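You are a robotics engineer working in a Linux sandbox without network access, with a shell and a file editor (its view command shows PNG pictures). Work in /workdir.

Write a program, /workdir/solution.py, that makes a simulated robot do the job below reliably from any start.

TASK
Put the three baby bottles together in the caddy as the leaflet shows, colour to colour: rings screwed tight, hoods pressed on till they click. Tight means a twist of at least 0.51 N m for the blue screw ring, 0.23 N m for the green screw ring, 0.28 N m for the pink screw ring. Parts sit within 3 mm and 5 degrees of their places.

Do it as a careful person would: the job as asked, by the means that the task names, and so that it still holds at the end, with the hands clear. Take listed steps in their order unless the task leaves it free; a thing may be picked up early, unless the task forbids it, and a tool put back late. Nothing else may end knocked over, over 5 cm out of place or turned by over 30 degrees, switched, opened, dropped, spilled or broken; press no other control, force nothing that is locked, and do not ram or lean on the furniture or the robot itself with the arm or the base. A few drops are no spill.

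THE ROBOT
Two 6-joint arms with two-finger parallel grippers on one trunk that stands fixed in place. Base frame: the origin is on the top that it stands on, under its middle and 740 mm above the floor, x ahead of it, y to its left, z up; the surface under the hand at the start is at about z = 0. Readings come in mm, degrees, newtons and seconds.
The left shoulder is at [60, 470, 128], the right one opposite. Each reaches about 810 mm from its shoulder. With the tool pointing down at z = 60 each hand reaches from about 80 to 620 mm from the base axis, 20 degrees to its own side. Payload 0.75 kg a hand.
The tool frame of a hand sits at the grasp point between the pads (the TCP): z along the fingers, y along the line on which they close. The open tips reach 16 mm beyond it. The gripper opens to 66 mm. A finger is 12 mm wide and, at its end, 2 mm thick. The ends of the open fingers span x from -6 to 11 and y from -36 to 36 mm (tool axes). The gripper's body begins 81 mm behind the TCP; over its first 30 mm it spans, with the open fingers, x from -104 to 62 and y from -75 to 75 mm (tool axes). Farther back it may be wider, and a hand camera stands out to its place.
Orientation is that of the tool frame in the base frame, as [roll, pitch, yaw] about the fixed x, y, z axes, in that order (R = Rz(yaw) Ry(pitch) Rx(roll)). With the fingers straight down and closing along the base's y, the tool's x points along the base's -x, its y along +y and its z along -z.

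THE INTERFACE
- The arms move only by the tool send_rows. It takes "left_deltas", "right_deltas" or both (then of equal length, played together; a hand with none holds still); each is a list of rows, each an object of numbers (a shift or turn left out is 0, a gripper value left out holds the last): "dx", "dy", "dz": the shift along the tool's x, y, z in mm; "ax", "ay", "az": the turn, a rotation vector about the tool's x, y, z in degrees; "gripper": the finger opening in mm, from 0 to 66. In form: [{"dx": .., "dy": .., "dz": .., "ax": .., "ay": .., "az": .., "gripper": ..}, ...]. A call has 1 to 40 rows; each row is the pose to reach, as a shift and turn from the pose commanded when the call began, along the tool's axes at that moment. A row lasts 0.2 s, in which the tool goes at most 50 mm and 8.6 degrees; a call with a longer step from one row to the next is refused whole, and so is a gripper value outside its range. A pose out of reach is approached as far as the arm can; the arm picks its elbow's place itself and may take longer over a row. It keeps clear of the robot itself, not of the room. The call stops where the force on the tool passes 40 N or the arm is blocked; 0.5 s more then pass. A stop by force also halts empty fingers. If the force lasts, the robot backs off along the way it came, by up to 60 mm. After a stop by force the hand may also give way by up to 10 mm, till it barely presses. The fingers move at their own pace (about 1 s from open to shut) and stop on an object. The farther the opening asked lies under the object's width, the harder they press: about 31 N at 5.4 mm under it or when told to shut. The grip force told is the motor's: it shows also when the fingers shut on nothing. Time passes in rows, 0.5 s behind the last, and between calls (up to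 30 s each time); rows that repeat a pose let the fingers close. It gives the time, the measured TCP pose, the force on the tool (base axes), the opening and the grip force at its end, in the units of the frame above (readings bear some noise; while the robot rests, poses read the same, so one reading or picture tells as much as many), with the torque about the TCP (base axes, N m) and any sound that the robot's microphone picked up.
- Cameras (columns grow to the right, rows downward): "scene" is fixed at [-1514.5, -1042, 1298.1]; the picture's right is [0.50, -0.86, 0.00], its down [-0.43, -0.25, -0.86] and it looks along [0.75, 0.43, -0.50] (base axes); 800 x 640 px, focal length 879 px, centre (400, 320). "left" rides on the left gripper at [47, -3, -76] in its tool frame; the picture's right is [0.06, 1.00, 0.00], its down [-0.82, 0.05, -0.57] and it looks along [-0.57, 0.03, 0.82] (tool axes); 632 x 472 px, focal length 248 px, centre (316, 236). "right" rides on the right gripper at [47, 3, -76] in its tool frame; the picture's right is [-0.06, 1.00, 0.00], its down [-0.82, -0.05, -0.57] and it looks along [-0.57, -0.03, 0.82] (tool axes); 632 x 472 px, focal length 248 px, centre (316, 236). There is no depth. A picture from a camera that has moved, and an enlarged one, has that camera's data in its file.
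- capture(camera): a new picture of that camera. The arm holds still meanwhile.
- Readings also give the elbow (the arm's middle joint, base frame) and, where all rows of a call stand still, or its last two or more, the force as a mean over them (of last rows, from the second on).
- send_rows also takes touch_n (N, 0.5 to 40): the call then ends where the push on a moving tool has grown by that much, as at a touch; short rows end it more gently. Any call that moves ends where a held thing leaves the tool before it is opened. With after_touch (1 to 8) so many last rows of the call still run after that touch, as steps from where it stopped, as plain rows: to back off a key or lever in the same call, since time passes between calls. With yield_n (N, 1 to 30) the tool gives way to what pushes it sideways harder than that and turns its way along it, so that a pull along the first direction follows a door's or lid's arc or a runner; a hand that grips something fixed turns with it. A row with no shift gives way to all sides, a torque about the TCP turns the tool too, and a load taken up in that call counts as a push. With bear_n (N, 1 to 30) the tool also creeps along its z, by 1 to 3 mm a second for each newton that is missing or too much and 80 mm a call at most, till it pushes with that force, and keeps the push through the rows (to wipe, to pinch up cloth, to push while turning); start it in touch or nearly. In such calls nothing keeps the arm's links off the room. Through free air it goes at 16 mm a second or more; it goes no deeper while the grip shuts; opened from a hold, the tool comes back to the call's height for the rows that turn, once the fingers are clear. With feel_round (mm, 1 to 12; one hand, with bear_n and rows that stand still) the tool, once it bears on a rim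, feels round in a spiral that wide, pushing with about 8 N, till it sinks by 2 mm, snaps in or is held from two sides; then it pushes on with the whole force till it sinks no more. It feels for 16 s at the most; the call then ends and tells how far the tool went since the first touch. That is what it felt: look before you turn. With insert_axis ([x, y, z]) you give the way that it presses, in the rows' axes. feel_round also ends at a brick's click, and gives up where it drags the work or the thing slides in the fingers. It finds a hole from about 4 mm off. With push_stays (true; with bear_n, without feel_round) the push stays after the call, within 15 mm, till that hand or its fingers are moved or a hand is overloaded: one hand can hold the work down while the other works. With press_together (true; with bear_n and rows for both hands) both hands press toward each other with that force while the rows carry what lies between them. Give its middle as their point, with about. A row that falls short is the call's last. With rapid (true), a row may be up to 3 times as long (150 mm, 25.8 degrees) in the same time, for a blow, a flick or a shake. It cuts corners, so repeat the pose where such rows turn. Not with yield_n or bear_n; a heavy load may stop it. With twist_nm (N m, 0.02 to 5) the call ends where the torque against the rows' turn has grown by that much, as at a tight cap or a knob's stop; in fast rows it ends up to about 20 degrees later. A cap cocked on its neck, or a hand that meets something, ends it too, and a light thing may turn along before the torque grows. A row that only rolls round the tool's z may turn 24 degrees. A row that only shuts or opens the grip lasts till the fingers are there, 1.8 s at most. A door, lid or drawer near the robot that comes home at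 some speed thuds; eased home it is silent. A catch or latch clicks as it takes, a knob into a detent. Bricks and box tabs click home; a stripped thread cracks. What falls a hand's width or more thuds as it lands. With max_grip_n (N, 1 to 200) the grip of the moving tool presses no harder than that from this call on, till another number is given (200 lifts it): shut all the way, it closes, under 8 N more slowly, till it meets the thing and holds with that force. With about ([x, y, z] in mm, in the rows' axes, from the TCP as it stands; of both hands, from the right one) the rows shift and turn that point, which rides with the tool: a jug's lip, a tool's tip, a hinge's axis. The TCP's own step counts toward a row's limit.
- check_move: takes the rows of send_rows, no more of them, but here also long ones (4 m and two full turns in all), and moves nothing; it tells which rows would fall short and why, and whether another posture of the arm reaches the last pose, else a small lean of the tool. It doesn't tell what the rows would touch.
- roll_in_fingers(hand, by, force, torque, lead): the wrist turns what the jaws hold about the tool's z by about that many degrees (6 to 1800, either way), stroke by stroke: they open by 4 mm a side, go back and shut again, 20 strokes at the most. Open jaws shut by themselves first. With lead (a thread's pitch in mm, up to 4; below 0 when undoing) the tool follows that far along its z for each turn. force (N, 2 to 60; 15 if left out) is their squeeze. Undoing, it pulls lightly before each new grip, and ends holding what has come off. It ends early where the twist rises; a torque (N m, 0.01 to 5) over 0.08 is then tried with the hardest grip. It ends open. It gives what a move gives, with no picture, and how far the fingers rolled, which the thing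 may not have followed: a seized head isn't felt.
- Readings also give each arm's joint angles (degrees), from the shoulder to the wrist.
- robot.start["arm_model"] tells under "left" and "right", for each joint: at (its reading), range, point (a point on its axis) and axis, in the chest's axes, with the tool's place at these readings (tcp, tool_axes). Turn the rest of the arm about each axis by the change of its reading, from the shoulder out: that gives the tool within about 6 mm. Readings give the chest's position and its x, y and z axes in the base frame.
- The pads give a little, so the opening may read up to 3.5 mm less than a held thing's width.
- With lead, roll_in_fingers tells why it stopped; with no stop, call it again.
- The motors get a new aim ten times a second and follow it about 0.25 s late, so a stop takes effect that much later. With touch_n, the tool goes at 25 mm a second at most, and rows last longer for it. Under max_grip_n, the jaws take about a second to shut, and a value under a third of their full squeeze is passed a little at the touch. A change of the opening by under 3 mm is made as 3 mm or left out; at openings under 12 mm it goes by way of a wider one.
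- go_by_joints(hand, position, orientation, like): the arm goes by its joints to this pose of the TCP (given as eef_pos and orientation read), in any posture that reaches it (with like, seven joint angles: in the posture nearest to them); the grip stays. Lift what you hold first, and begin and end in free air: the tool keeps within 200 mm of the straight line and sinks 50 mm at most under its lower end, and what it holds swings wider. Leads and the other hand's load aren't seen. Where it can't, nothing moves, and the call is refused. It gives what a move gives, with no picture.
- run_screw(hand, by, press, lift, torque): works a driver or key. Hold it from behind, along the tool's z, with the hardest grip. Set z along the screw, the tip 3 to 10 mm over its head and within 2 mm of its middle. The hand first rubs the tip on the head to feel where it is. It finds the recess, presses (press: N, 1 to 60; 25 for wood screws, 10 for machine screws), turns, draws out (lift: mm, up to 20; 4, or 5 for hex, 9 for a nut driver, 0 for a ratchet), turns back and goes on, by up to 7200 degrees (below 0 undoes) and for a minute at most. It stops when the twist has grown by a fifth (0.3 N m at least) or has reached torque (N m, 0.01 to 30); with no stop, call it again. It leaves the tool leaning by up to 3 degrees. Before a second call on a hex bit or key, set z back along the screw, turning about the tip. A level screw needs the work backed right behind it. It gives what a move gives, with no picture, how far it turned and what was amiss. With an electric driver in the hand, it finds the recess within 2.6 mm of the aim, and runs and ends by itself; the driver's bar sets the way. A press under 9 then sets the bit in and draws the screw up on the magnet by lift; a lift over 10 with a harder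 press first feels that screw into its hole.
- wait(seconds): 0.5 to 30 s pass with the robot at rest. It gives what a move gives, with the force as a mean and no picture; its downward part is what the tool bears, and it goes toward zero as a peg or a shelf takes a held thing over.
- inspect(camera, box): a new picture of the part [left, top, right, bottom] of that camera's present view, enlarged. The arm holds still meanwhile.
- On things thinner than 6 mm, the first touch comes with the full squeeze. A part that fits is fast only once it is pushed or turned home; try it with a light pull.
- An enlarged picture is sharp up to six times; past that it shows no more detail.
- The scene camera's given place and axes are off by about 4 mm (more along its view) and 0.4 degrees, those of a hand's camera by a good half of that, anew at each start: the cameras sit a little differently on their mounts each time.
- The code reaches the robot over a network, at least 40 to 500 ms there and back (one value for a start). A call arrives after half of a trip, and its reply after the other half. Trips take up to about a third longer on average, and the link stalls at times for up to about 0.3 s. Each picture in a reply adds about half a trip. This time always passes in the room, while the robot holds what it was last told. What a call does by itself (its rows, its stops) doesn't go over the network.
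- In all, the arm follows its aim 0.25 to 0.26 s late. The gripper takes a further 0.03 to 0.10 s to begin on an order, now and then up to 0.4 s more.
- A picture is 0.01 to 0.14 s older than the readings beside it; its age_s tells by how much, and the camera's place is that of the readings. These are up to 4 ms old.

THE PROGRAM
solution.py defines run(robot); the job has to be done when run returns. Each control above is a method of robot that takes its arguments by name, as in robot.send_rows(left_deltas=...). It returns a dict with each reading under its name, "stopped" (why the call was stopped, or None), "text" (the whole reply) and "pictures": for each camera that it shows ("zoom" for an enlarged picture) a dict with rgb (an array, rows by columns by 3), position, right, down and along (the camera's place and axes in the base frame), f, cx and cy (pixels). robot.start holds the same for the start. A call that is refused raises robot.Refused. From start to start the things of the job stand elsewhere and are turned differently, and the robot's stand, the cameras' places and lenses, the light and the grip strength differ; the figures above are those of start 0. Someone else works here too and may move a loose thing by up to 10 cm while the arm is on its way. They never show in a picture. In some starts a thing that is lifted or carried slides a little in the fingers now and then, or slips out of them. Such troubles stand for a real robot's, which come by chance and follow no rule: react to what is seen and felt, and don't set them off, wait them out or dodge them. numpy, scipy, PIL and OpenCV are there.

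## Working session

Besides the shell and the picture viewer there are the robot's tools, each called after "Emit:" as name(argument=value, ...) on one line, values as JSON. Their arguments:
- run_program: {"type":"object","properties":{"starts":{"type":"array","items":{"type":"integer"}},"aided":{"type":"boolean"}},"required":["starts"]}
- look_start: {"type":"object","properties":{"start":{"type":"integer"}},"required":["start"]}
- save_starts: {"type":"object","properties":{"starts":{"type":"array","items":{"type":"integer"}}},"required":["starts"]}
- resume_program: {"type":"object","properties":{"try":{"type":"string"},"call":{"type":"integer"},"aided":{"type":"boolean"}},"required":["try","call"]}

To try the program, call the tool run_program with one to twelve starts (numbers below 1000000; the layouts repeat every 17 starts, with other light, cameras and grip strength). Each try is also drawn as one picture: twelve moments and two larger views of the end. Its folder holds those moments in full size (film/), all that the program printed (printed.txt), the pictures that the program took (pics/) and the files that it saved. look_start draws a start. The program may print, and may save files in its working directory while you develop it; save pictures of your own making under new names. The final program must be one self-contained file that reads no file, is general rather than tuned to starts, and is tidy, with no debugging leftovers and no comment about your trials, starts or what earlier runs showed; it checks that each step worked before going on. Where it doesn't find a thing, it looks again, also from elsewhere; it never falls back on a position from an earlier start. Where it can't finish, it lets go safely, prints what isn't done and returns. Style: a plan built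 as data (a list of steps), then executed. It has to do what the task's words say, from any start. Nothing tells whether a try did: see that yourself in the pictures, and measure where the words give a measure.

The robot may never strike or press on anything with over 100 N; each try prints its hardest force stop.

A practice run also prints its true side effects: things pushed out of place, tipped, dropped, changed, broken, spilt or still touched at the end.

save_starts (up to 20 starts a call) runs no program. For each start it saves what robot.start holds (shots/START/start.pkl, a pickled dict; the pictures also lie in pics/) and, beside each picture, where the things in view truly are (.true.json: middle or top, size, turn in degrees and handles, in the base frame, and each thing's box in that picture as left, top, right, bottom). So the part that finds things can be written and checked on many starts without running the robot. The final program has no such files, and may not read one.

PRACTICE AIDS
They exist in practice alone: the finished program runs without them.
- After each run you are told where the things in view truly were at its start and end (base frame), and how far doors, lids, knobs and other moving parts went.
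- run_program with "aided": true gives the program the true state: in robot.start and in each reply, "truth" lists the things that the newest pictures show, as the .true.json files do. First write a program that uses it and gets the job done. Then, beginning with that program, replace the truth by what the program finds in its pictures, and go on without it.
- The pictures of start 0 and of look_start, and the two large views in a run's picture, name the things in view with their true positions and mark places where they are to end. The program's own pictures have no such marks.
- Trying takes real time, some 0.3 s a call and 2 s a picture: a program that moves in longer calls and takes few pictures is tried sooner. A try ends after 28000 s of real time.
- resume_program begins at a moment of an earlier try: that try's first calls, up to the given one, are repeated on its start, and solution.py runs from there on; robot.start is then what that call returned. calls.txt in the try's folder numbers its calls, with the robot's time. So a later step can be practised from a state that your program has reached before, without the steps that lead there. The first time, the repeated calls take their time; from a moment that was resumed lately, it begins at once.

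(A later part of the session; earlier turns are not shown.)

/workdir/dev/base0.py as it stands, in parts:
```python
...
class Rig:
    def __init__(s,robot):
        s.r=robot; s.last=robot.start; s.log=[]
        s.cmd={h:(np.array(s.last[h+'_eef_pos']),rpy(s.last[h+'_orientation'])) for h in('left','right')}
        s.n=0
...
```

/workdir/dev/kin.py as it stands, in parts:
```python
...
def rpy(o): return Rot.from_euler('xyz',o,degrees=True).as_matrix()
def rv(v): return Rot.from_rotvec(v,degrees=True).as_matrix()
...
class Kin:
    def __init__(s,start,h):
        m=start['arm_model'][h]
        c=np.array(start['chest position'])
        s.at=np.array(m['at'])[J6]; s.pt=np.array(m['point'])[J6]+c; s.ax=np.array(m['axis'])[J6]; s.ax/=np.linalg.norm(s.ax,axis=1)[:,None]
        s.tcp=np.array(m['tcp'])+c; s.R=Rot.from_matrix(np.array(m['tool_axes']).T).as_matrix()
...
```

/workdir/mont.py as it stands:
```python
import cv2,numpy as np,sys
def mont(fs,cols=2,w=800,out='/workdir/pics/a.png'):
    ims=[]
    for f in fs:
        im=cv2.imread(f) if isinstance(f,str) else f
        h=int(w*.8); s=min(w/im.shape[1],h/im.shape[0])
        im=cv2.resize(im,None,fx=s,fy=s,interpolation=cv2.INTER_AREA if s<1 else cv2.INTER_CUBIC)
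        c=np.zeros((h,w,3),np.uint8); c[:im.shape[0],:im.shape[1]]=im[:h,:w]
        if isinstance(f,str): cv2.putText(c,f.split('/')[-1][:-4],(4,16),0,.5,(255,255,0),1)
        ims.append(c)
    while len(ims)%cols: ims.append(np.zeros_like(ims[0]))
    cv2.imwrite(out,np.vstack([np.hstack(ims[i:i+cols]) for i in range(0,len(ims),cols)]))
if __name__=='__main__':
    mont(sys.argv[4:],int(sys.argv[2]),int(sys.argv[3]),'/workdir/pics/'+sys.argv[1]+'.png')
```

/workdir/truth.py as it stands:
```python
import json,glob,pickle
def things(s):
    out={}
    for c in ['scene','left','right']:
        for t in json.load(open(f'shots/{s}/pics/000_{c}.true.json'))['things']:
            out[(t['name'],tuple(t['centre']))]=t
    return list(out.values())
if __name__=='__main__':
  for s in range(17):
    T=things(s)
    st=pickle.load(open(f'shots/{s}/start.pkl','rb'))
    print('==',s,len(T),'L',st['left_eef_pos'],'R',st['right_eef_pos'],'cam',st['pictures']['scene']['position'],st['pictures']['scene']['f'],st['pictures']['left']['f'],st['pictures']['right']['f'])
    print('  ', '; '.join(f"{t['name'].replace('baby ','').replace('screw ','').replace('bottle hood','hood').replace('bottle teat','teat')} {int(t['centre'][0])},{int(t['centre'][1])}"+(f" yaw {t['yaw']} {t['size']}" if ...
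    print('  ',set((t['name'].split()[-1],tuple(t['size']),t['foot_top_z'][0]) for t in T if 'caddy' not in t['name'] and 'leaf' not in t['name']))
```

View /workdir/pics/a.png

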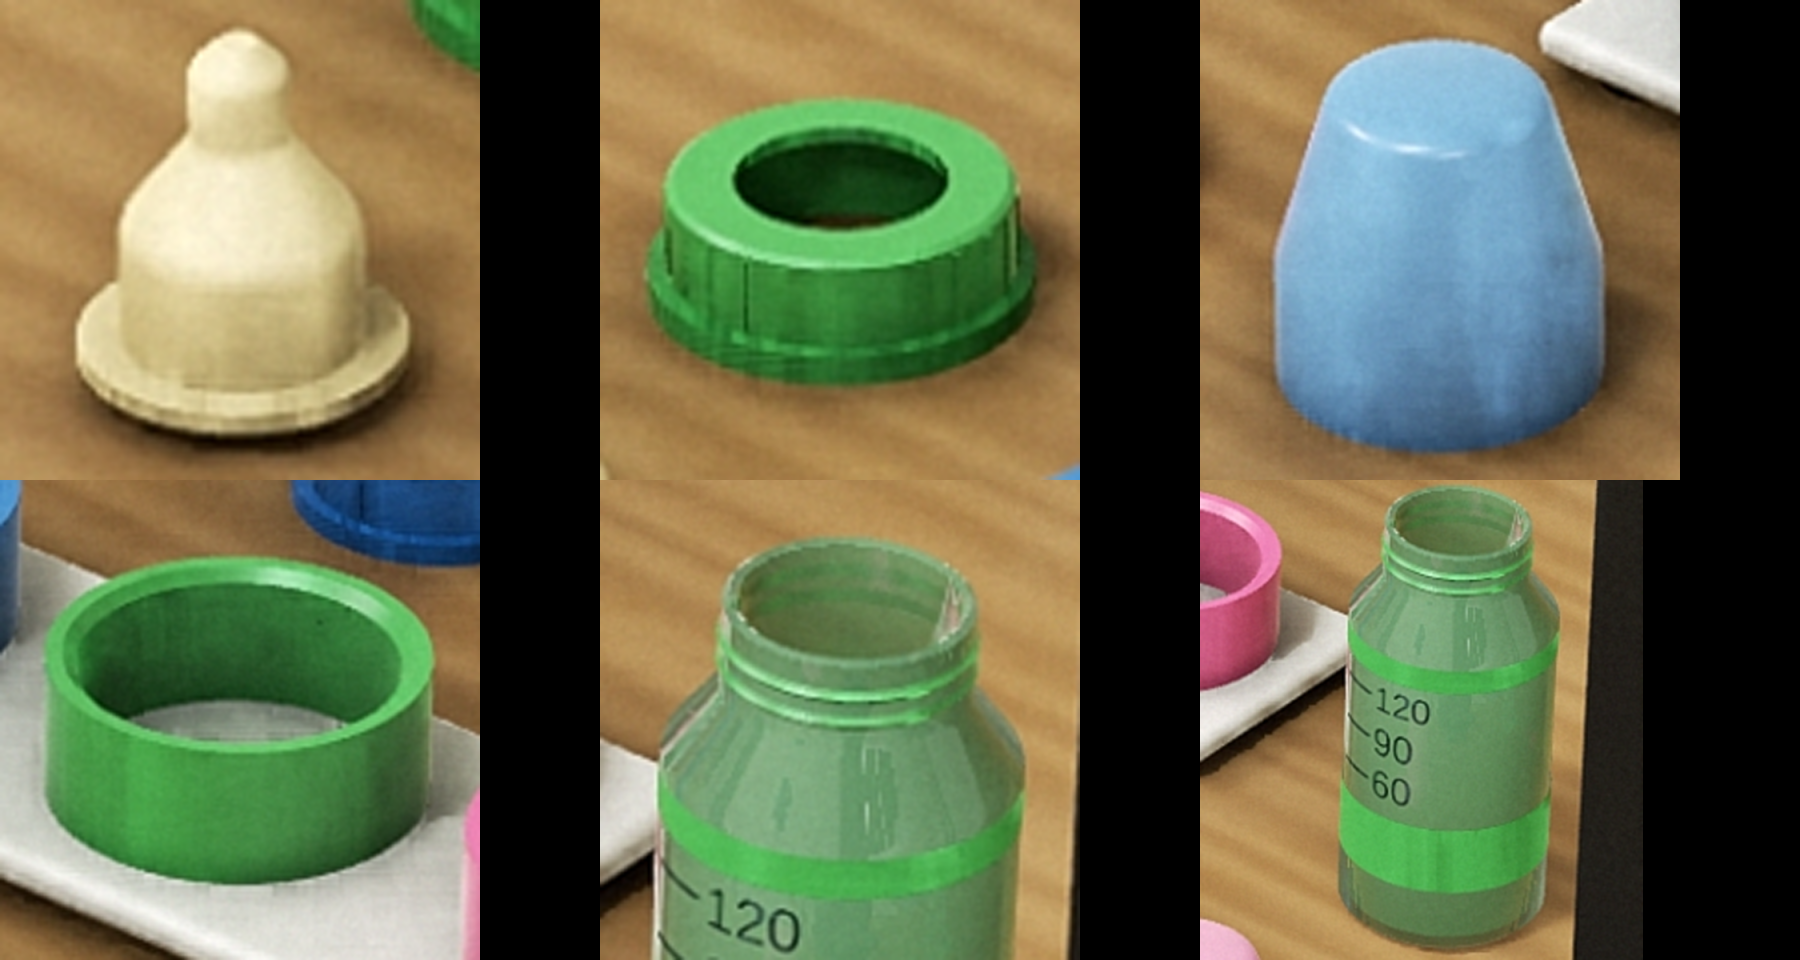

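View /workdir/pics/b.png

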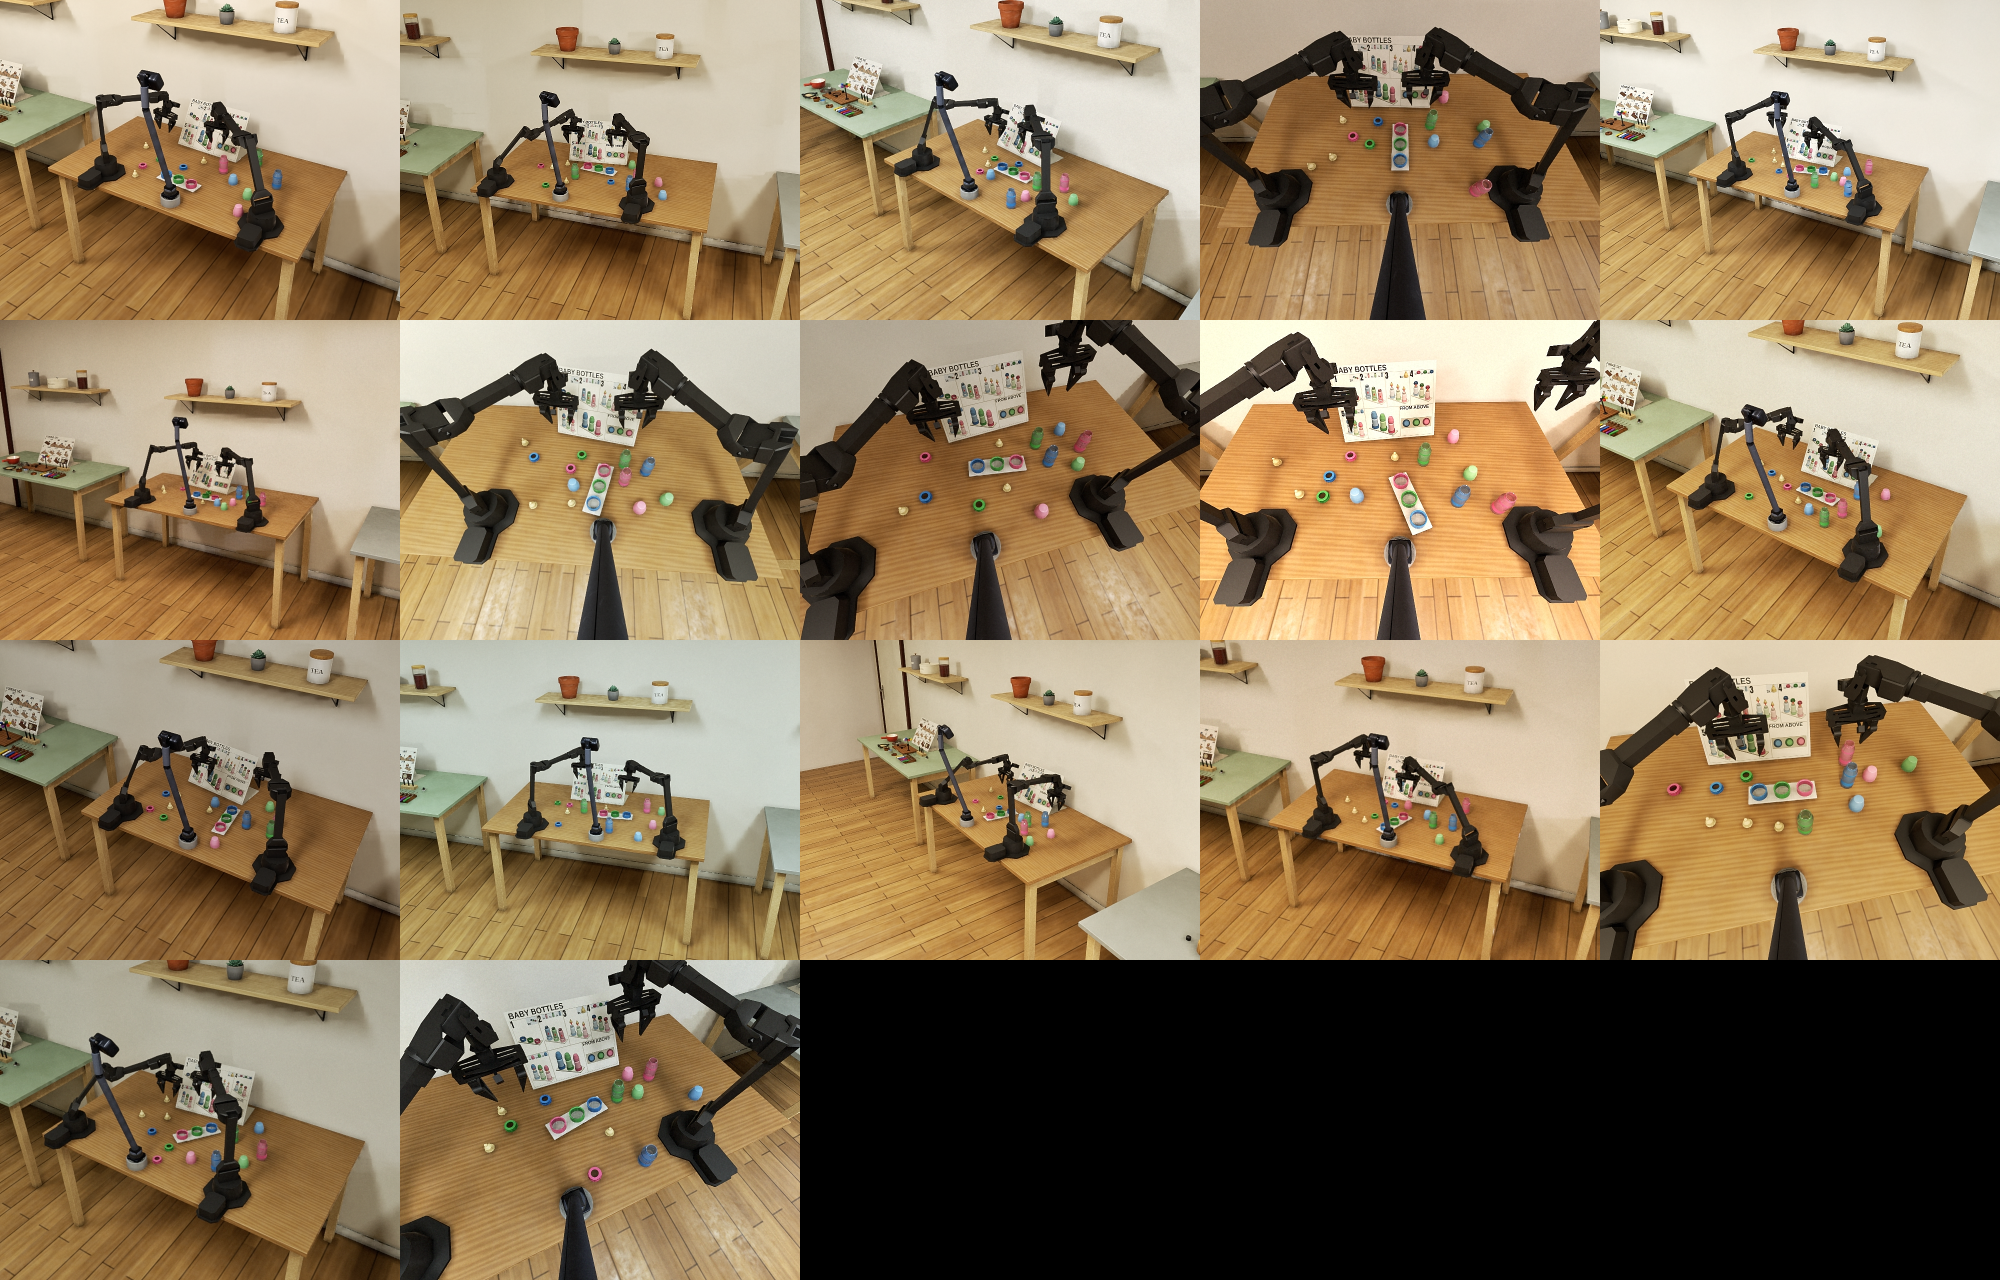

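```bash
cd /workdir; python3 - <<'E'
import cv2,json,numpy as np
from mont import mont
ims=[cv2.imread(f'shots/{s}/pics/000_{h}.png') for s in range(17) for h in ('left','right')]
ims=[i[:300] for i in ims]
ims=[cv2.resize(i,None,fx=.62,fy=.62,interpolation=cv2.INTER_AREA) for i in ims]+[np.zeros((186,392,3),np.uint8)]
cv2.imwrite('pics/a.png',np.vstack([np.hstack(ims[i:i+5]) for i in range(0,35,5)]))
E
python3 -c "import matplotlib; print(matplotlib.__version__)"; python3 -c "import sklearn"; python3 -c "import torch";python3 -c "import mujoco"; pip list 2>/dev/null
```

```text
Traceback (most recent call last):
  File "<string>", line 1, in <module>
    import matplotlib; print(matplotlib.__version__)
    ^^^^^^^^^^^^^^^^^
ModuleNotFoundError: No module named 'matplotlib'
Traceback (most recent call last):
  File "<string>", line 1, in <module>
    import sklearn
ModuleNotFoundError: No module named 'sklearn'
Traceback (most recent call last):
  File "<string>", line 1, in <module>
    import torch
ModuleNotFoundError: No module named 'torch'
```

View /workdir/pics/a.png

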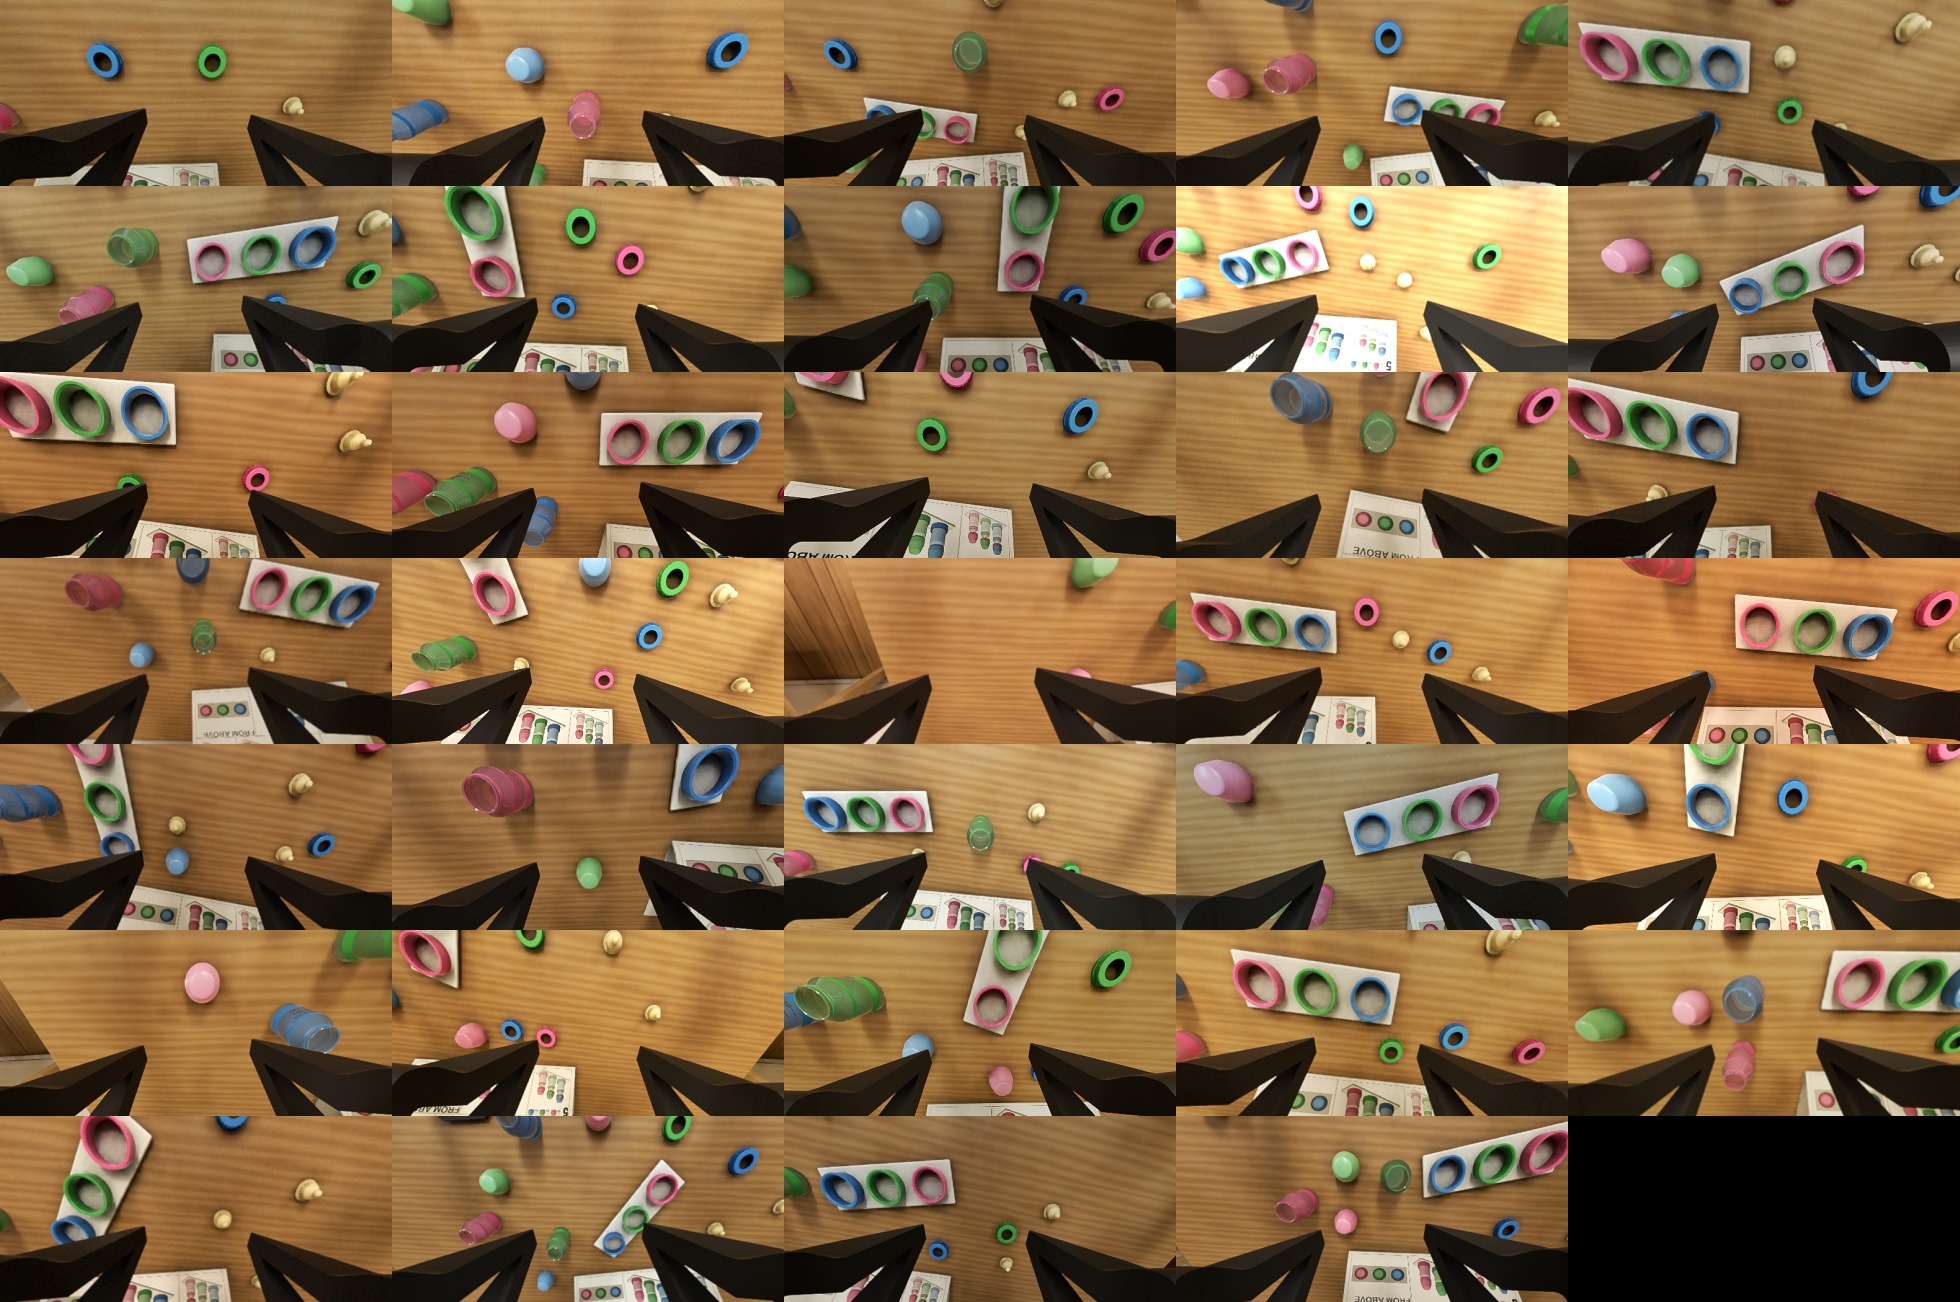

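```bash
cd /workdir; python3 - <<'E'
import cv2,json,numpy as np
def feat(im):
    rgb=cv2.GaussianBlur(im[...,::-1].astype(np.float32),(0,0),.8)
    L=np.log(rgb+6)
    u=L[...,0]-L[...,1]; v=L[...,2]-L[...,1]
    m=(rgb[...,1]>45)&(u>0.05)&(v<-0.15)
    m[300:]=False
    w=np.median(L[m],0)
    return L-w,w
out=[]
for s in range(17):
  for h in ('left','right'):
    im=cv2.imread(f'shots/{s}/pics/000_{h}.png')
    L,w=feat(im)
    print(s,h,(np.exp(w)-6).round(),round(w[0]-w[1],2),round(w[2]-w[1],2),end=' | ')
    o=np.clip(np.exp(L)*128,0,255)[:300,:,::-1].astype(np.uint8)
    c=L-L.mean(2,keepdims=True)
    o=np.clip(128+c*400,0,255)[:300,:,::-1].astype(np.uint8)
    out.append(cv2.resize(o,None,fx=.62,fy=.62,interpolation=cv2.INTER_AREA))
  print()
ims=out+[np.zeros((186,392,3),np.uint8)]
cv2.imwrite('pics/a.png',np.vstack([np.hstack(ims[i:i+5]) for i in range(0,35,5)]))
E
```

```text
0 left [155. 115.  64.] 0.29 -0.55 | 0 right [182. 134.  76.] 0.29 -0.54 | 
1 left [151. 108.  58.] 0.32 -0.57 | 1 right [167. 122.  68.] 0.3 -0.55 | 
2 left [154. 118.  69.] 0.26 -0.51 | 2 right [153. 119.  72.] 0.24 -0.48 | 
3 left [175. 131.  75.] 0.28 -0.53 | 3 right [127.  92.  52.] 0.3 -0.52 | 
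4 left [254. 210. 132.] 0.19 -0.45 | 4 right [160. 121.  74.] 0.27 -0.46 | 
5 left [168. 114.  61.] 0.37 -0.59 | 5 right [159. 109.  59.] 0.36 -0.57 | 
6 left [158. 118.  66.] 0.28 -0.54 | 6 right [169. 125.  70.] 0.29 -0.55 | 
7 left [153. 108.  59.] 0.34 -0.56 | 7 right [151. 103.  55.] 0.37 -0.58 | 
8 left [203. 150.  84.] 0.29 -0.55 | 8 right [187. 128.  71.] 0.37 -0.55 | 
9 left [186. 133.  71.] 0.32 -0.6 | 9 right [199. 129.  66.] 0.41 -0.63 | 
10 left [149. 102.  56.] 0.36 -0.55 | 10 right [140.  99.  56.] 0.33 -0.53 | 
11 left [185. 145.  89.] 0.24 -0.46 | 11 right [151. 126.  82.] 0.17 -0.41 | 
12 left [203. 144.  76.] 0.33 -0.61 | 12 right [169. 119.  62.] 0.33 -0.61 | 
13 left [186. 131.  67.] 0.33 -0.63 | 13 right [165. 124.  65.] 0.27 -0.6 | 
14 left [179. 133.  69.] 0.29 -0.61 | 14 right [177. 130.  67.] 0.3 -0.62 | 
15 left [157. 108.  59.] 0.35 -0.57 | 15 right [155. 115.  67.] 0.29 -0.5 | 
16 left [134.  97.  56.] 0.3 -0.51 | 16 right [148. 105.  59.] 0.33 -0.53 | 
```

View /workdir/pics/a.png

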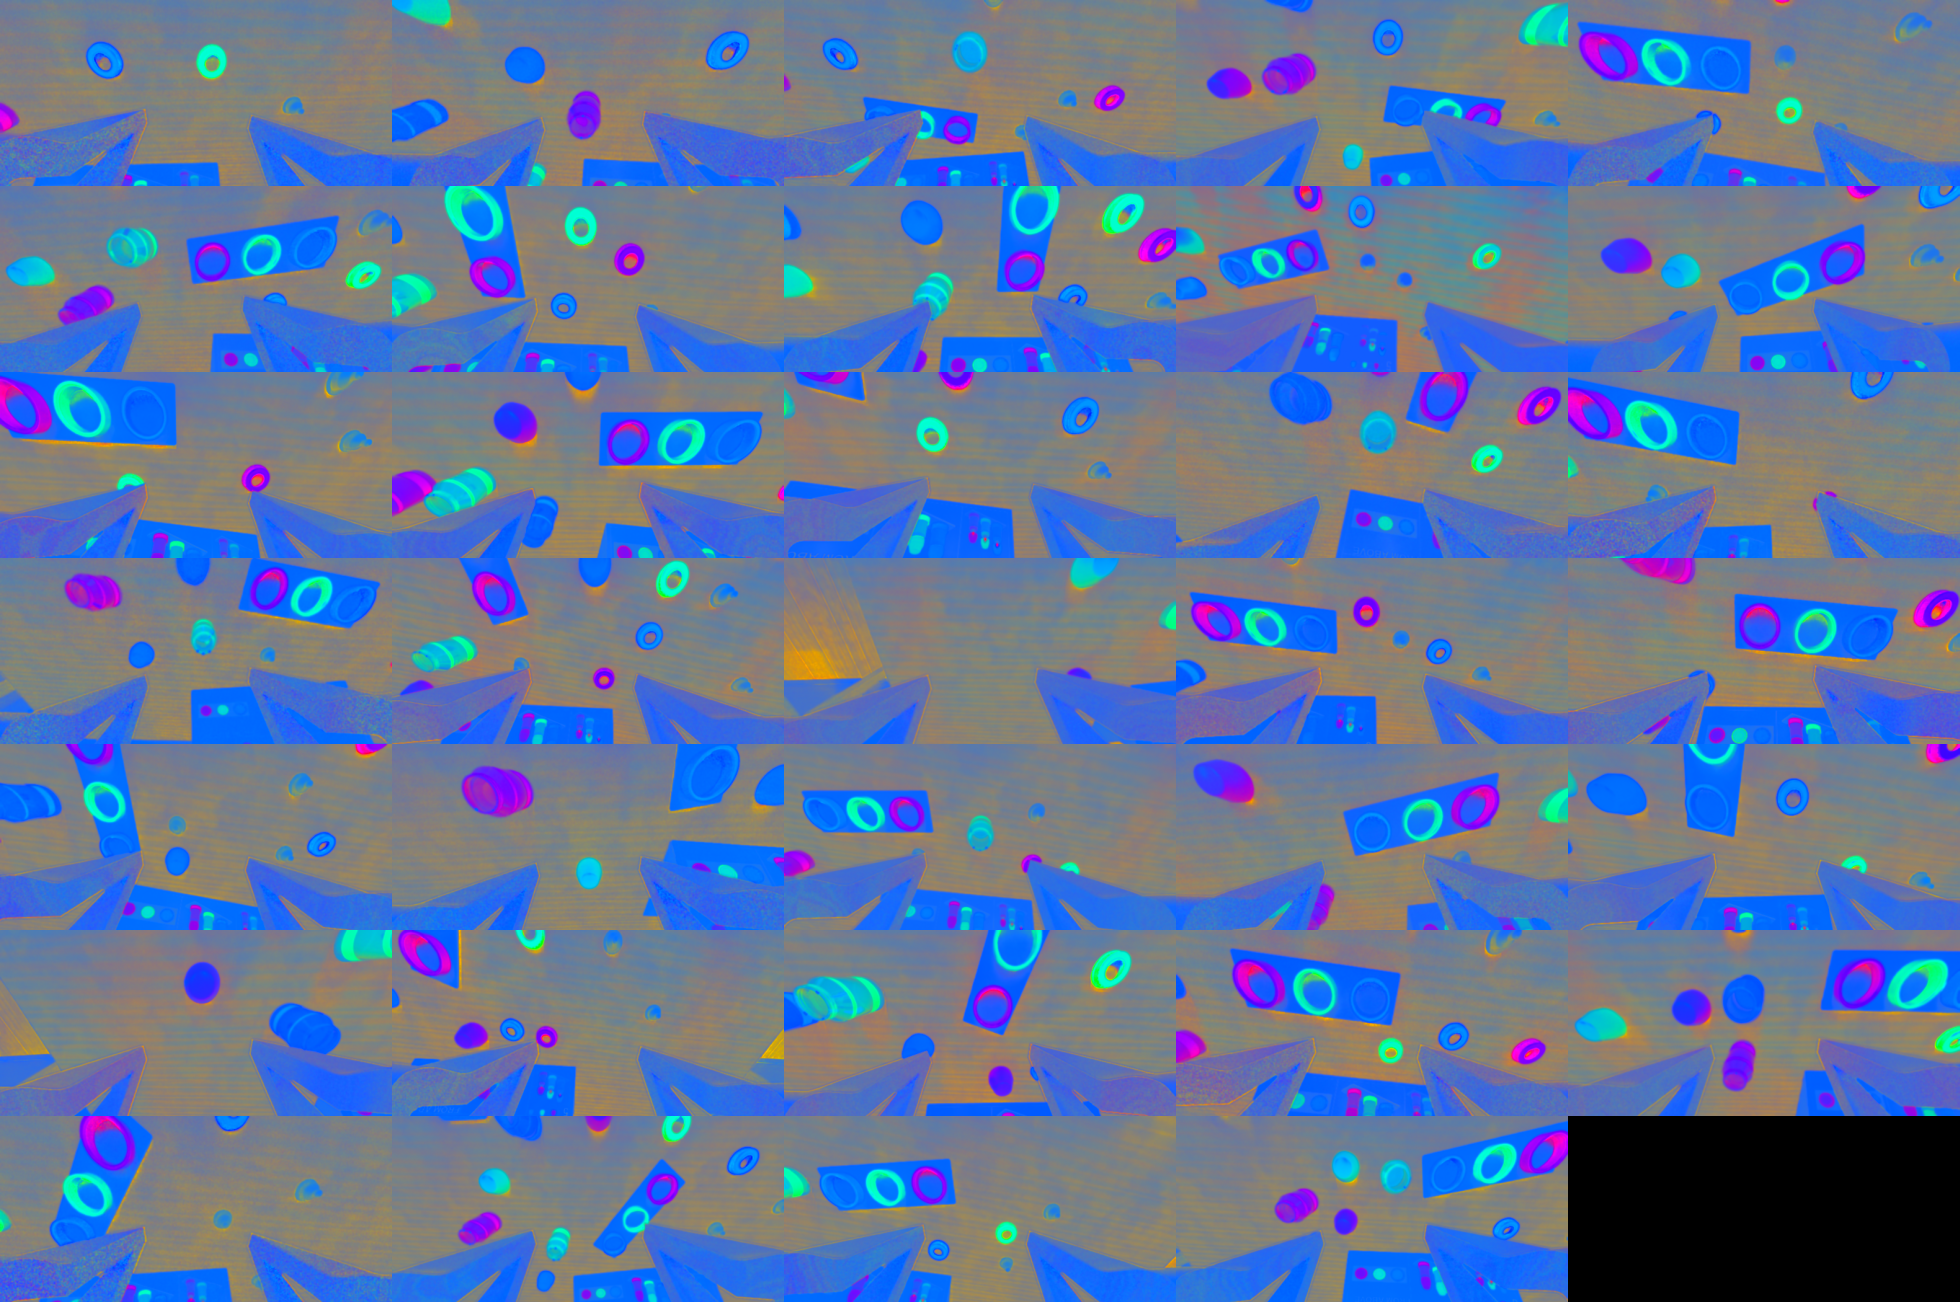

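```bash
cd /workdir/dev; cat > vis0.py <<'E'
import numpy as np, cv2, json, glob, pickle
from scipy.spatial.transform import Rotation as Rot
from scipy import ndimage
from kin import *
PROF={
 'bottle':[(0,0),(23,0),(25,2),(25,80),(17.3,93),(17.6,96),(17.6,102),(17.2,106),(0,106)],
 'teat':[(0,0),(14,0),(14,2.5),(17,2.5),(17,5),(12.5,5),(12.5,17),(11.5,20),(5,29),(5.2,35),(3.5,38),(0,39)],
 'ring':[(13.5,0),(24.5,0),(24.5,4),(22.5,4.5),(22.5,15),(21.6,16),(13.5,16),(13.5,0)],
 'hood':[(0,0),(25.5,0),(25.5,20.5),(18,49.5),(16.5,51),(0,51)],
 'cup':[(25.5,8),(30.5,8),(30.5,34),(28,34),(25.5,31.5),(25.5,8)],
}
class Cam:
    def __init__(s,d):
        s.p=np.array(d['position'],float); s.R=Rot.from_matrix(np.array([d['right'],d['down'],d['along']]).T).as_matrix()
        s.f=d['f']; s.c=np.array([d['cx'],d['cy']]); s.rgb=d['rgb']
    def proj(s,P):
        d=(np.asarray(P,float)-s.p)@s.R
        return s.c+s.f*d[...,:2]/d[...,2:]
def load(f):
    d=json.load(open(f[:-4]+'.json')); d['rgb']=cv2.imread(f)[...,::-1].copy(); return d
def inside(prof,r,z):
    P=np.array(prof,float); ins=np.zeros(r.shape,bool)
    for (r0,z0),(r1,z1) in zip(P[:-1],P[1:]):
        if z0!=z1: ins^=((z>=min(z0,z1))&(z<max(z0,z1)))&(r<r0+(z-z0)*(r1-r0)/(z1-z0))
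    return ins
def contour(prof,C,step=2.):
    """outline points and outward directions in the part's frame, seen from C"""
    P=np.array(prof,float); d=np.diff(P,axis=0); ln=np.hypot(*d.T); N=np.c_[d[:,1],-d[:,0]]/ln[:,None]
    rho=np.hypot(C[0],C[1]); phi=np.arctan2(C[1],C[0]); pts=[];out=[]
    k=N[:,0]*P[:-1,0]+N[:,1]*(P[:-1,1]-C[2])
    for i in range(len(d)):
        if abs(N[i,0]*rho)>abs(k[i]):
            t=(np.arange(max(1,round(ln[i]/step)))+.5)/max(1,round(ln[i]/step)); rz=P[i]+t[:,None]*d[i]
            for sg in(-1,1):
                a=phi+sg*np.arccos(k[i]/(N[i,0]*rho)); e=np.array([np.cos(a),np.sin(a)])
                pts.append(np.c_[rz[:,:1]*e,rz[:,1]]); out.append(np.tile(np.r_[N[i,0]*e,N[i,1]],(len(t),1)))
        j=i-1
        if P[i,0]>0 and d[j,0]*d[i,1]-d[j,1]*d[i,0]>0:
            a=np.linspace(0,2*np.pi,int(2*np.pi*P[i,0]/step),endpoint=False)
            f0=N[j,0]*rho*np.cos(a-phi)>k[j]; f1=N[i,0]*rho*np.cos(a-phi)>k[i]
            a=a[f0!=f1]; e=np.c_[np.cos(a),np.sin(a)]
            p=np.c_[P[i,0]*e,np.full(len(a),P[i,1])]
            o=np.cross(np.c_[-e[:,1],e[:,0],0*a],p-C); o/=np.linalg.norm(o,axis=1,keepdims=True)
            m=N[i]+N[j]; o*=np.sign(np.sum(o*np.c_[m[0]*e,np.full(len(a),m[1])],1))[:,None]
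            pts.append(p); out.append(o)
    pts=np.vstack(pts); out=np.vstack(out)
    q=pts+.4*out; v=q-C; v/=np.linalg.norm(v,axis=1,keepdims=True)
    L=np.hypot(2*P[:,0].max(),P[:,1].max()); X=q[:,None]+np.arange(-L,L,1.)[None,:,None]*v[:,None]
    ok=~inside(prof,np.hypot(X[...,0],X[...,1]),X[...,2]).any(1)
    return pts[ok],out[ok]
def chroma(rgb,wood=None):
    rgb=cv2.GaussianBlur(rgb.astype(np.float32),(0,0),.7)
    L=np.log(rgb+6)
    if wood is None:
        u=L[...,0]-L[...,1]; v=L[...,2]-L[...,1]
        m=(rgb[...,1]>45)&(u>0.05)&(u<.55)&(v<-0.3)
        wood=np.median(L[m],0)
    L=L-wood; u=L[...,0]-L[...,1]; v=L[...,2]-L[...,1]
    return -.51*u+.86*v,.86*u+.51*v,L.max(2),L[...,1]
def ramp(x,a,b): return np.clip((x-a)/(b-a),0,1)
def classes(rgb):
    a,n,mx,g=chroma(rgb)
    lit=ramp(mx,-1.2,-.8)
    pink=ramp(n,.12,.28)*ramp(a,-.05,.1)
    blue=ramp(a,.55,.68)*ramp(n,.2,.1)*ramp(a+.8*n,.4,.5)
    green=ramp(n,-.12,-.28)*(1-blue)*ramp(a,-.05,.1)
    teat=ramp(a+.3*g,.12,.28)*ramp(abs(n),.2,.12)*ramp(a,.45,.35)*ramp(g,-.2,.1)
    return dict(pink=pink*lit,blue=blue*lit,green=green*lit,teat=teat,dark=1-lit)
def samp(im,xy):
    xy=(xy-.5).astype(np.float32)
    return cv2.remap(im,xy[...,0],xy[...,1],cv2.INTER_LINEAR,borderValue=np.nan if im.ndim==2 else (np.nan,)*3)
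def kind(name):
    w=name.split(); return w[-1],(w[0] if w[-1]!='teat' else 'teat')
def parts(T,pitch=82):
    out=[]
    for t in T:
        k,c=kind(t['name']); p=np.array([*t['centre'][:2],0.])
        if k in PROF: out.append((k,c,p))
        if k=='caddy':
            e=np.array([np.cos(np.radians(t['yaw'])),np.sin(np.radians(t['yaw'])),0])
            out+=[('cup',c,p+e*pitch*i) for c,i in(('blue',-1),('green',0),('pink',1))]
    return out
def edges(cam,cl,img,k,c,p,w,fine,prof=None):
    prof=prof or PROF[k]
    P,O=contour(prof,cam.p-p); P=P+p
    ok=(P-cam.p)@cam.R[:,2]>20; P=P[ok];O=O[ok]
    if len(P)<5: return None
    u=cam.proj(P); n=cam.proj(P+.1*O)-u
    # image normal: perpendicular to the projected tangent
    T=np.cross(O,P-cam.p); T/=np.linalg.norm(T,axis=1,keepdims=True); t=cam.proj(P+.1*T)-u; t/=np.linalg.norm(t,axis=1,keepdims=True)
    m=np.c_[-t[:,1],t[:,0]]; n=m*np.sign((m*n).sum(1))[:,None]
    s=np.arange(-w-3,w+3.01,.5); xy=u[:,None]+s[None,:,None]*n[:,None]
    a=samp(cl[c],xy); dk=samp(cl['dark'],xy)
    step=(a[:,0:-12]+a[:,2:-10]+a[:,4:-8]-a[:,8:-4]-a[:,10:-2]-a[:,12:])/3
    if fine:
        x=samp(img,xy); g=np.linalg.norm(x[:,7:-5]+x[:,8:-4]-x[:,5:-7]-x[:,4:-8],axis=2)
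        sc=g*(step>.25)
    else: sc=step*(step>.4)*(1-.3*abs(s[6:-6])/w)
    sc=np.nan_to_num(sc); i=sc.argmax(1); r=np.arange(len(i)); ok=(sc[r,i]>0)&(i>0)&(i<sc.shape[1]-1)
    i=np.clip(i,1,sc.shape[1]-2); off=s[6:-6][i]
    if fine:
        g=np.nan_to_num(g);y0,y1,y2=g[r,i-1],g[r,i],g[r,i+1]; ok&=(y1>=y0)&(y1>=y2); off=off+.25*(y0-y2)/np.minimum(y0-2*y1+y2,-1e-6)
    return P[ok]-p,(u+off[:,None]*n)[ok],n[ok],ok.mean()
E
cat > pnp.py <<'E'
from vis0 import *
from scipy.optimize import least_squares
import sys,truth_
def pnp(d,PT,show=None):
    cam=Cam(d); cl=classes(cam.rgb); img=np.sqrt(cv2.GaussianBlur(cam.rgb.astype(np.float32),(0,0),.6))
    p0,R0=cam.p.copy(),cam.R.copy()
    # coarse: rotation search
    best=None; S=[]
    H,W=cam.rgb.shape[:2]
    for k,c,p in PT:
        if (p-cam.p)@cam.R[:,2]<40: continue
        P,O=contour(PROF[k],cam.p-p,5.); S.append((c,P+p-2*O,P+p+3*O))
    sm={c:cv2.GaussianBlur(cl[c],(0,0),2) for c in cl}
    for a in np.arange(-9,9.1,1):
      for b in np.arange(-9,9.1,1):
        for y in (-4,0,4):
            cam.R=rv([a,b,y])@R0; sc=0
            for c,I,O in S: sc+=np.nansum(samp(sm[c],cam.proj(I)[None])-samp(sm[c],cam.proj(O)[None]))
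            if best is None or sc>best[0]: best=(sc,[a,b,y])
    x=np.r_[0,0,0,best[1]].astype(float)
    def setc(x): cam.p=p0+x[:3]; cam.R=rv(x[3:])@R0
    for w,fine in [(12,0),(8,0),(5,0),(3,0),(2,1),(1.5,1)]:
        setc(x); E=[(p,k,edges(cam,cl,img,k,c,p,w,fine)) for k,c,p in PT if (p-cam.p)@cam.R[:,2]>40]
        E=[(p,k,e) for p,k,e in E if e is not None and e[3]>.3]
        P=np.vstack([e[0]+p for p,k,e in E]);U=np.vstack([e[1] for p,k,e in E]);N=np.vstack([e[2] for p,k,e in E])
        def res(x): setc(x); return np.r_[((cam.proj(P)-U)*N).sum(1),x[:3]/30]
        r=least_squares(res,x,loss='cauchy',f_scale=w/4); x=r.x
    setc(x)
    if show is not None:
        im=cv2.resize(cam.rgb[...,::-1],None,fx=2,fy=2,interpolation=cv2.INTER_CUBIC)
        for k,c,p in PT:
            if (p-cam.p)@cam.R[:,2]<40: continue
            for u in cam.proj(contour(PROF[k],cam.p-p,3.)[0]+p): 
                if abs(u).max()<5000: cv2.circle(im,tuple((u*2).astype(int)),1,(0,0,255),-1)
        show.append(im)
    return cam,x,np.median(abs(r.fun)),len(E)
if __name__=='__main__':
    run=sys.argv[1]; s=int(run.split('start')[-1]); PT=parts(truth_.things(s)); out=[]; show=[]
    log=[l for l in pickle.load(open(f'../runs/{run}/log.pkl','rb')) if l['name']=='capture']
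    fs=[f for f in sorted(glob.glob(f'../runs/{run}/pics/*.png')) if ('left' in f or 'right' in f) and '/000_' not in f]
    for f,l in zip(fs,log):
        h=l['args']['camera']; d=load(f)
        cam,x,e,n=pnp(d,PT,show); c0=Cam(d)
        p,R=np.array(l['state'][h+'_eef_pos']),rpy(l['state'][h+'_orientation'])
        tp=cam.p+cam.R@c0.R.T@(p-c0.p)
        print(f[-13:],p,'cam err',x,'tcp err',tp-p,'res',round(e,2),n)
        out.append(dict(h=h,state=l['state'],cam0=(c0.p,c0.R),cam=(cam.p,cam.R),e=e,n=n))
    pickle.dump(out,open(f'../runs/{run}/pnp.pkl','wb'))
    sys.path.append('..'); from mont import mont
    mont(show[1:5],2,1000)
E
sed "s#shots/#/workdir/shots/#g" ../truth.py > truth_.py; time python3 pnp.py 004_start14
```

```text
004_right.png [ 302.  -248.7  250.7] cam err [ 0.94  2.45 -2.73 -1.28 -1.27 -0.08] tcp err [ 2.61  0.7  -1.56] res 0.41 9
007_right.png [ 299.1 -101.3  261. ] cam err [ 5.09  4.31 -4.36 -1.19 -0.58 -0.34] tcp err [ 5.82  2.48 -3.76] res 0.46 8
009_right.png [299.4 -31.  220.8] cam err [ 7.06  4.3  -4.93 -1.05  0.01 -0.35] tcp err [ 7.02  2.63 -4.85] res 0.42 5
011_right.png [203.  -47.1 209.8] cam err [ 1.    3.11 -4.22 -0.81 -1.46 -0.3 ] tcp err [ 2.87  1.8  -2.88] res 0.4 8
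014_right.png [299.5 -98.3 193.9] cam err [-7.11  6.19 -7.55 -1.03 -3.1  -0.41] tcp err [-2.83  4.57 -5.99] res 0.52 7
016_right.png [300.6 -99.1 193.4] cam err [-1.76  4.07 -5.89 -0.46 -1.66 -0.21] tcp err [ 0.61  3.44 -6.12] res 0.43 8
018_right.png [ 300.8 -246.8  196.8] cam err [ 1.22  3.51 -0.64 -1.06 -1.08 -0.09] tcp err [ 2.72  2.1  -1.39] res 0.37 11
021_right.png [ 302.8 -397.4  198.5] cam err [ 7.49  2.85  1.08 -1.57  0.36  0.03] tcp err [7.   0.79 0.01] res 0.43 7
024_right.png [ 296.7 -302.7  200.5] cam err [ 2.87  0.68 -1.92 -1.16 -0.93  0.09] tcp err [ 4.09 -0.77 -1.05] res 0.38 6
026_right.png [ 299.7 -102.2  202.1] cam err [ 2.92  3.63 -4.32 -1.16 -0.73 -0.35] tcp err [ 3.65  1.91 -3.15] res 0.43 5
029_right.png [ 299.1 -101.4  201.7] cam err [ 0.14  1.96 -3.94 -1.05 -0.99 -0.03] tcp err [ 1.4   0.58 -3.07] res 0.4 8
031_right.png [251.6 -98.1 290. ] cam err [ 2.45  3.44 -3.5  -0.88 -1.11 -0.45] tcp err [ 3.85  1.91 -2.46] res 0.42 12
034_right.png [ 379.5 -201.9  301.3] cam err [-0.87  2.67 -3.78 -1.13 -1.47 -0.52] tcp err [ 1.    0.74 -2.42] res 0.36 7
036_right.png [300.  -99.3 186.2] cam err [-0.81  6.38 -6.04 -1.63 -1.85 -0.14] tcp err [ 1.58  4.15 -4.32] res 0.51 5
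/088_left.png [298.9 252.4 263.1] cam err [-8.43 -3.03 -0.01 -0.7  -1.14 -0.27] tcp err [-6.93 -4.18  0.92] res 0.35 7
/091_left.png [299.  103.5 266.1] cam err [-4.36  0.81 -2.99 -1.3  -0.25 -0.55] tcp err [-4.01 -1.37 -2.81] res 0.38 9
/093_left.png [299.6  33.1 225.9] cam err [-0.34  0.79 -2.67 -1.17  0.57 -0.53] tcp err [-1.08 -1.18 -3.16] res 0.35 8
/095_left.png [201.4  48.  211.9] cam err [-2.06  3.4   0.46 -1.78  0.74 -0.47] tcp err [-3.02  0.66 -0.23] res 0.37 9
/098_left.png [299.5  99.  194.5] cam err [-0.6  -1.76 -0.9  -1.08  0.27 -0.37] tcp err [-1.16 -3.42 -0.48] res 0.42 8
/100_left.png [299.5  99.1 194.8] cam err [-3.28 -2.87 -1.25 -1.34 -0.24 -0.22] tcp err [-3.14 -4.66 -0.15] res 0.42 10
/102_left.png [300.7 248.3 197.6] cam err [-0.3  -2.24 -1.72 -1.38 -0.15 -0.26] tcp err [-0.32 -4.08 -0.56] res 0.38 12
/105_left.png [300.6 299.1 198.7] cam err [-6.8   2.91 -2.97 -1.69 -1.31 -0.22] tcp err [-5.06  0.5  -1.94] res 0.31 4
/108_left.png [298.  102.8 203.4] cam err [-7.17  1.74 -2.13 -1.45 -0.43 -0.41] tcp err [-6.35 -0.43 -2.74] res 0.33 7
/110_left.png [299.  101.5 204.4] cam err [-11.     0.6    2.67  -1.87  -0.7   -0.52] tcp err [-9.65 -1.89  1.14] res 0.27 6
/113_left.png [250.5  99.1 293.7] cam err [ 1.48 -3.44 -0.51 -0.7   0.89 -0.54] tcp err [ 0.33 -4.79 -1.27] res 0.38 9
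/115_left.png [299.6  99.7 158.9] cam err [-5.07 -1.29 -2.33 -0.76 -0.6  -0.23] tcp err [-4.28 -2.47 -1.85] res 0.3 6
real	0m20.571s
user	0m20.386s
sys	0m0.240s
```

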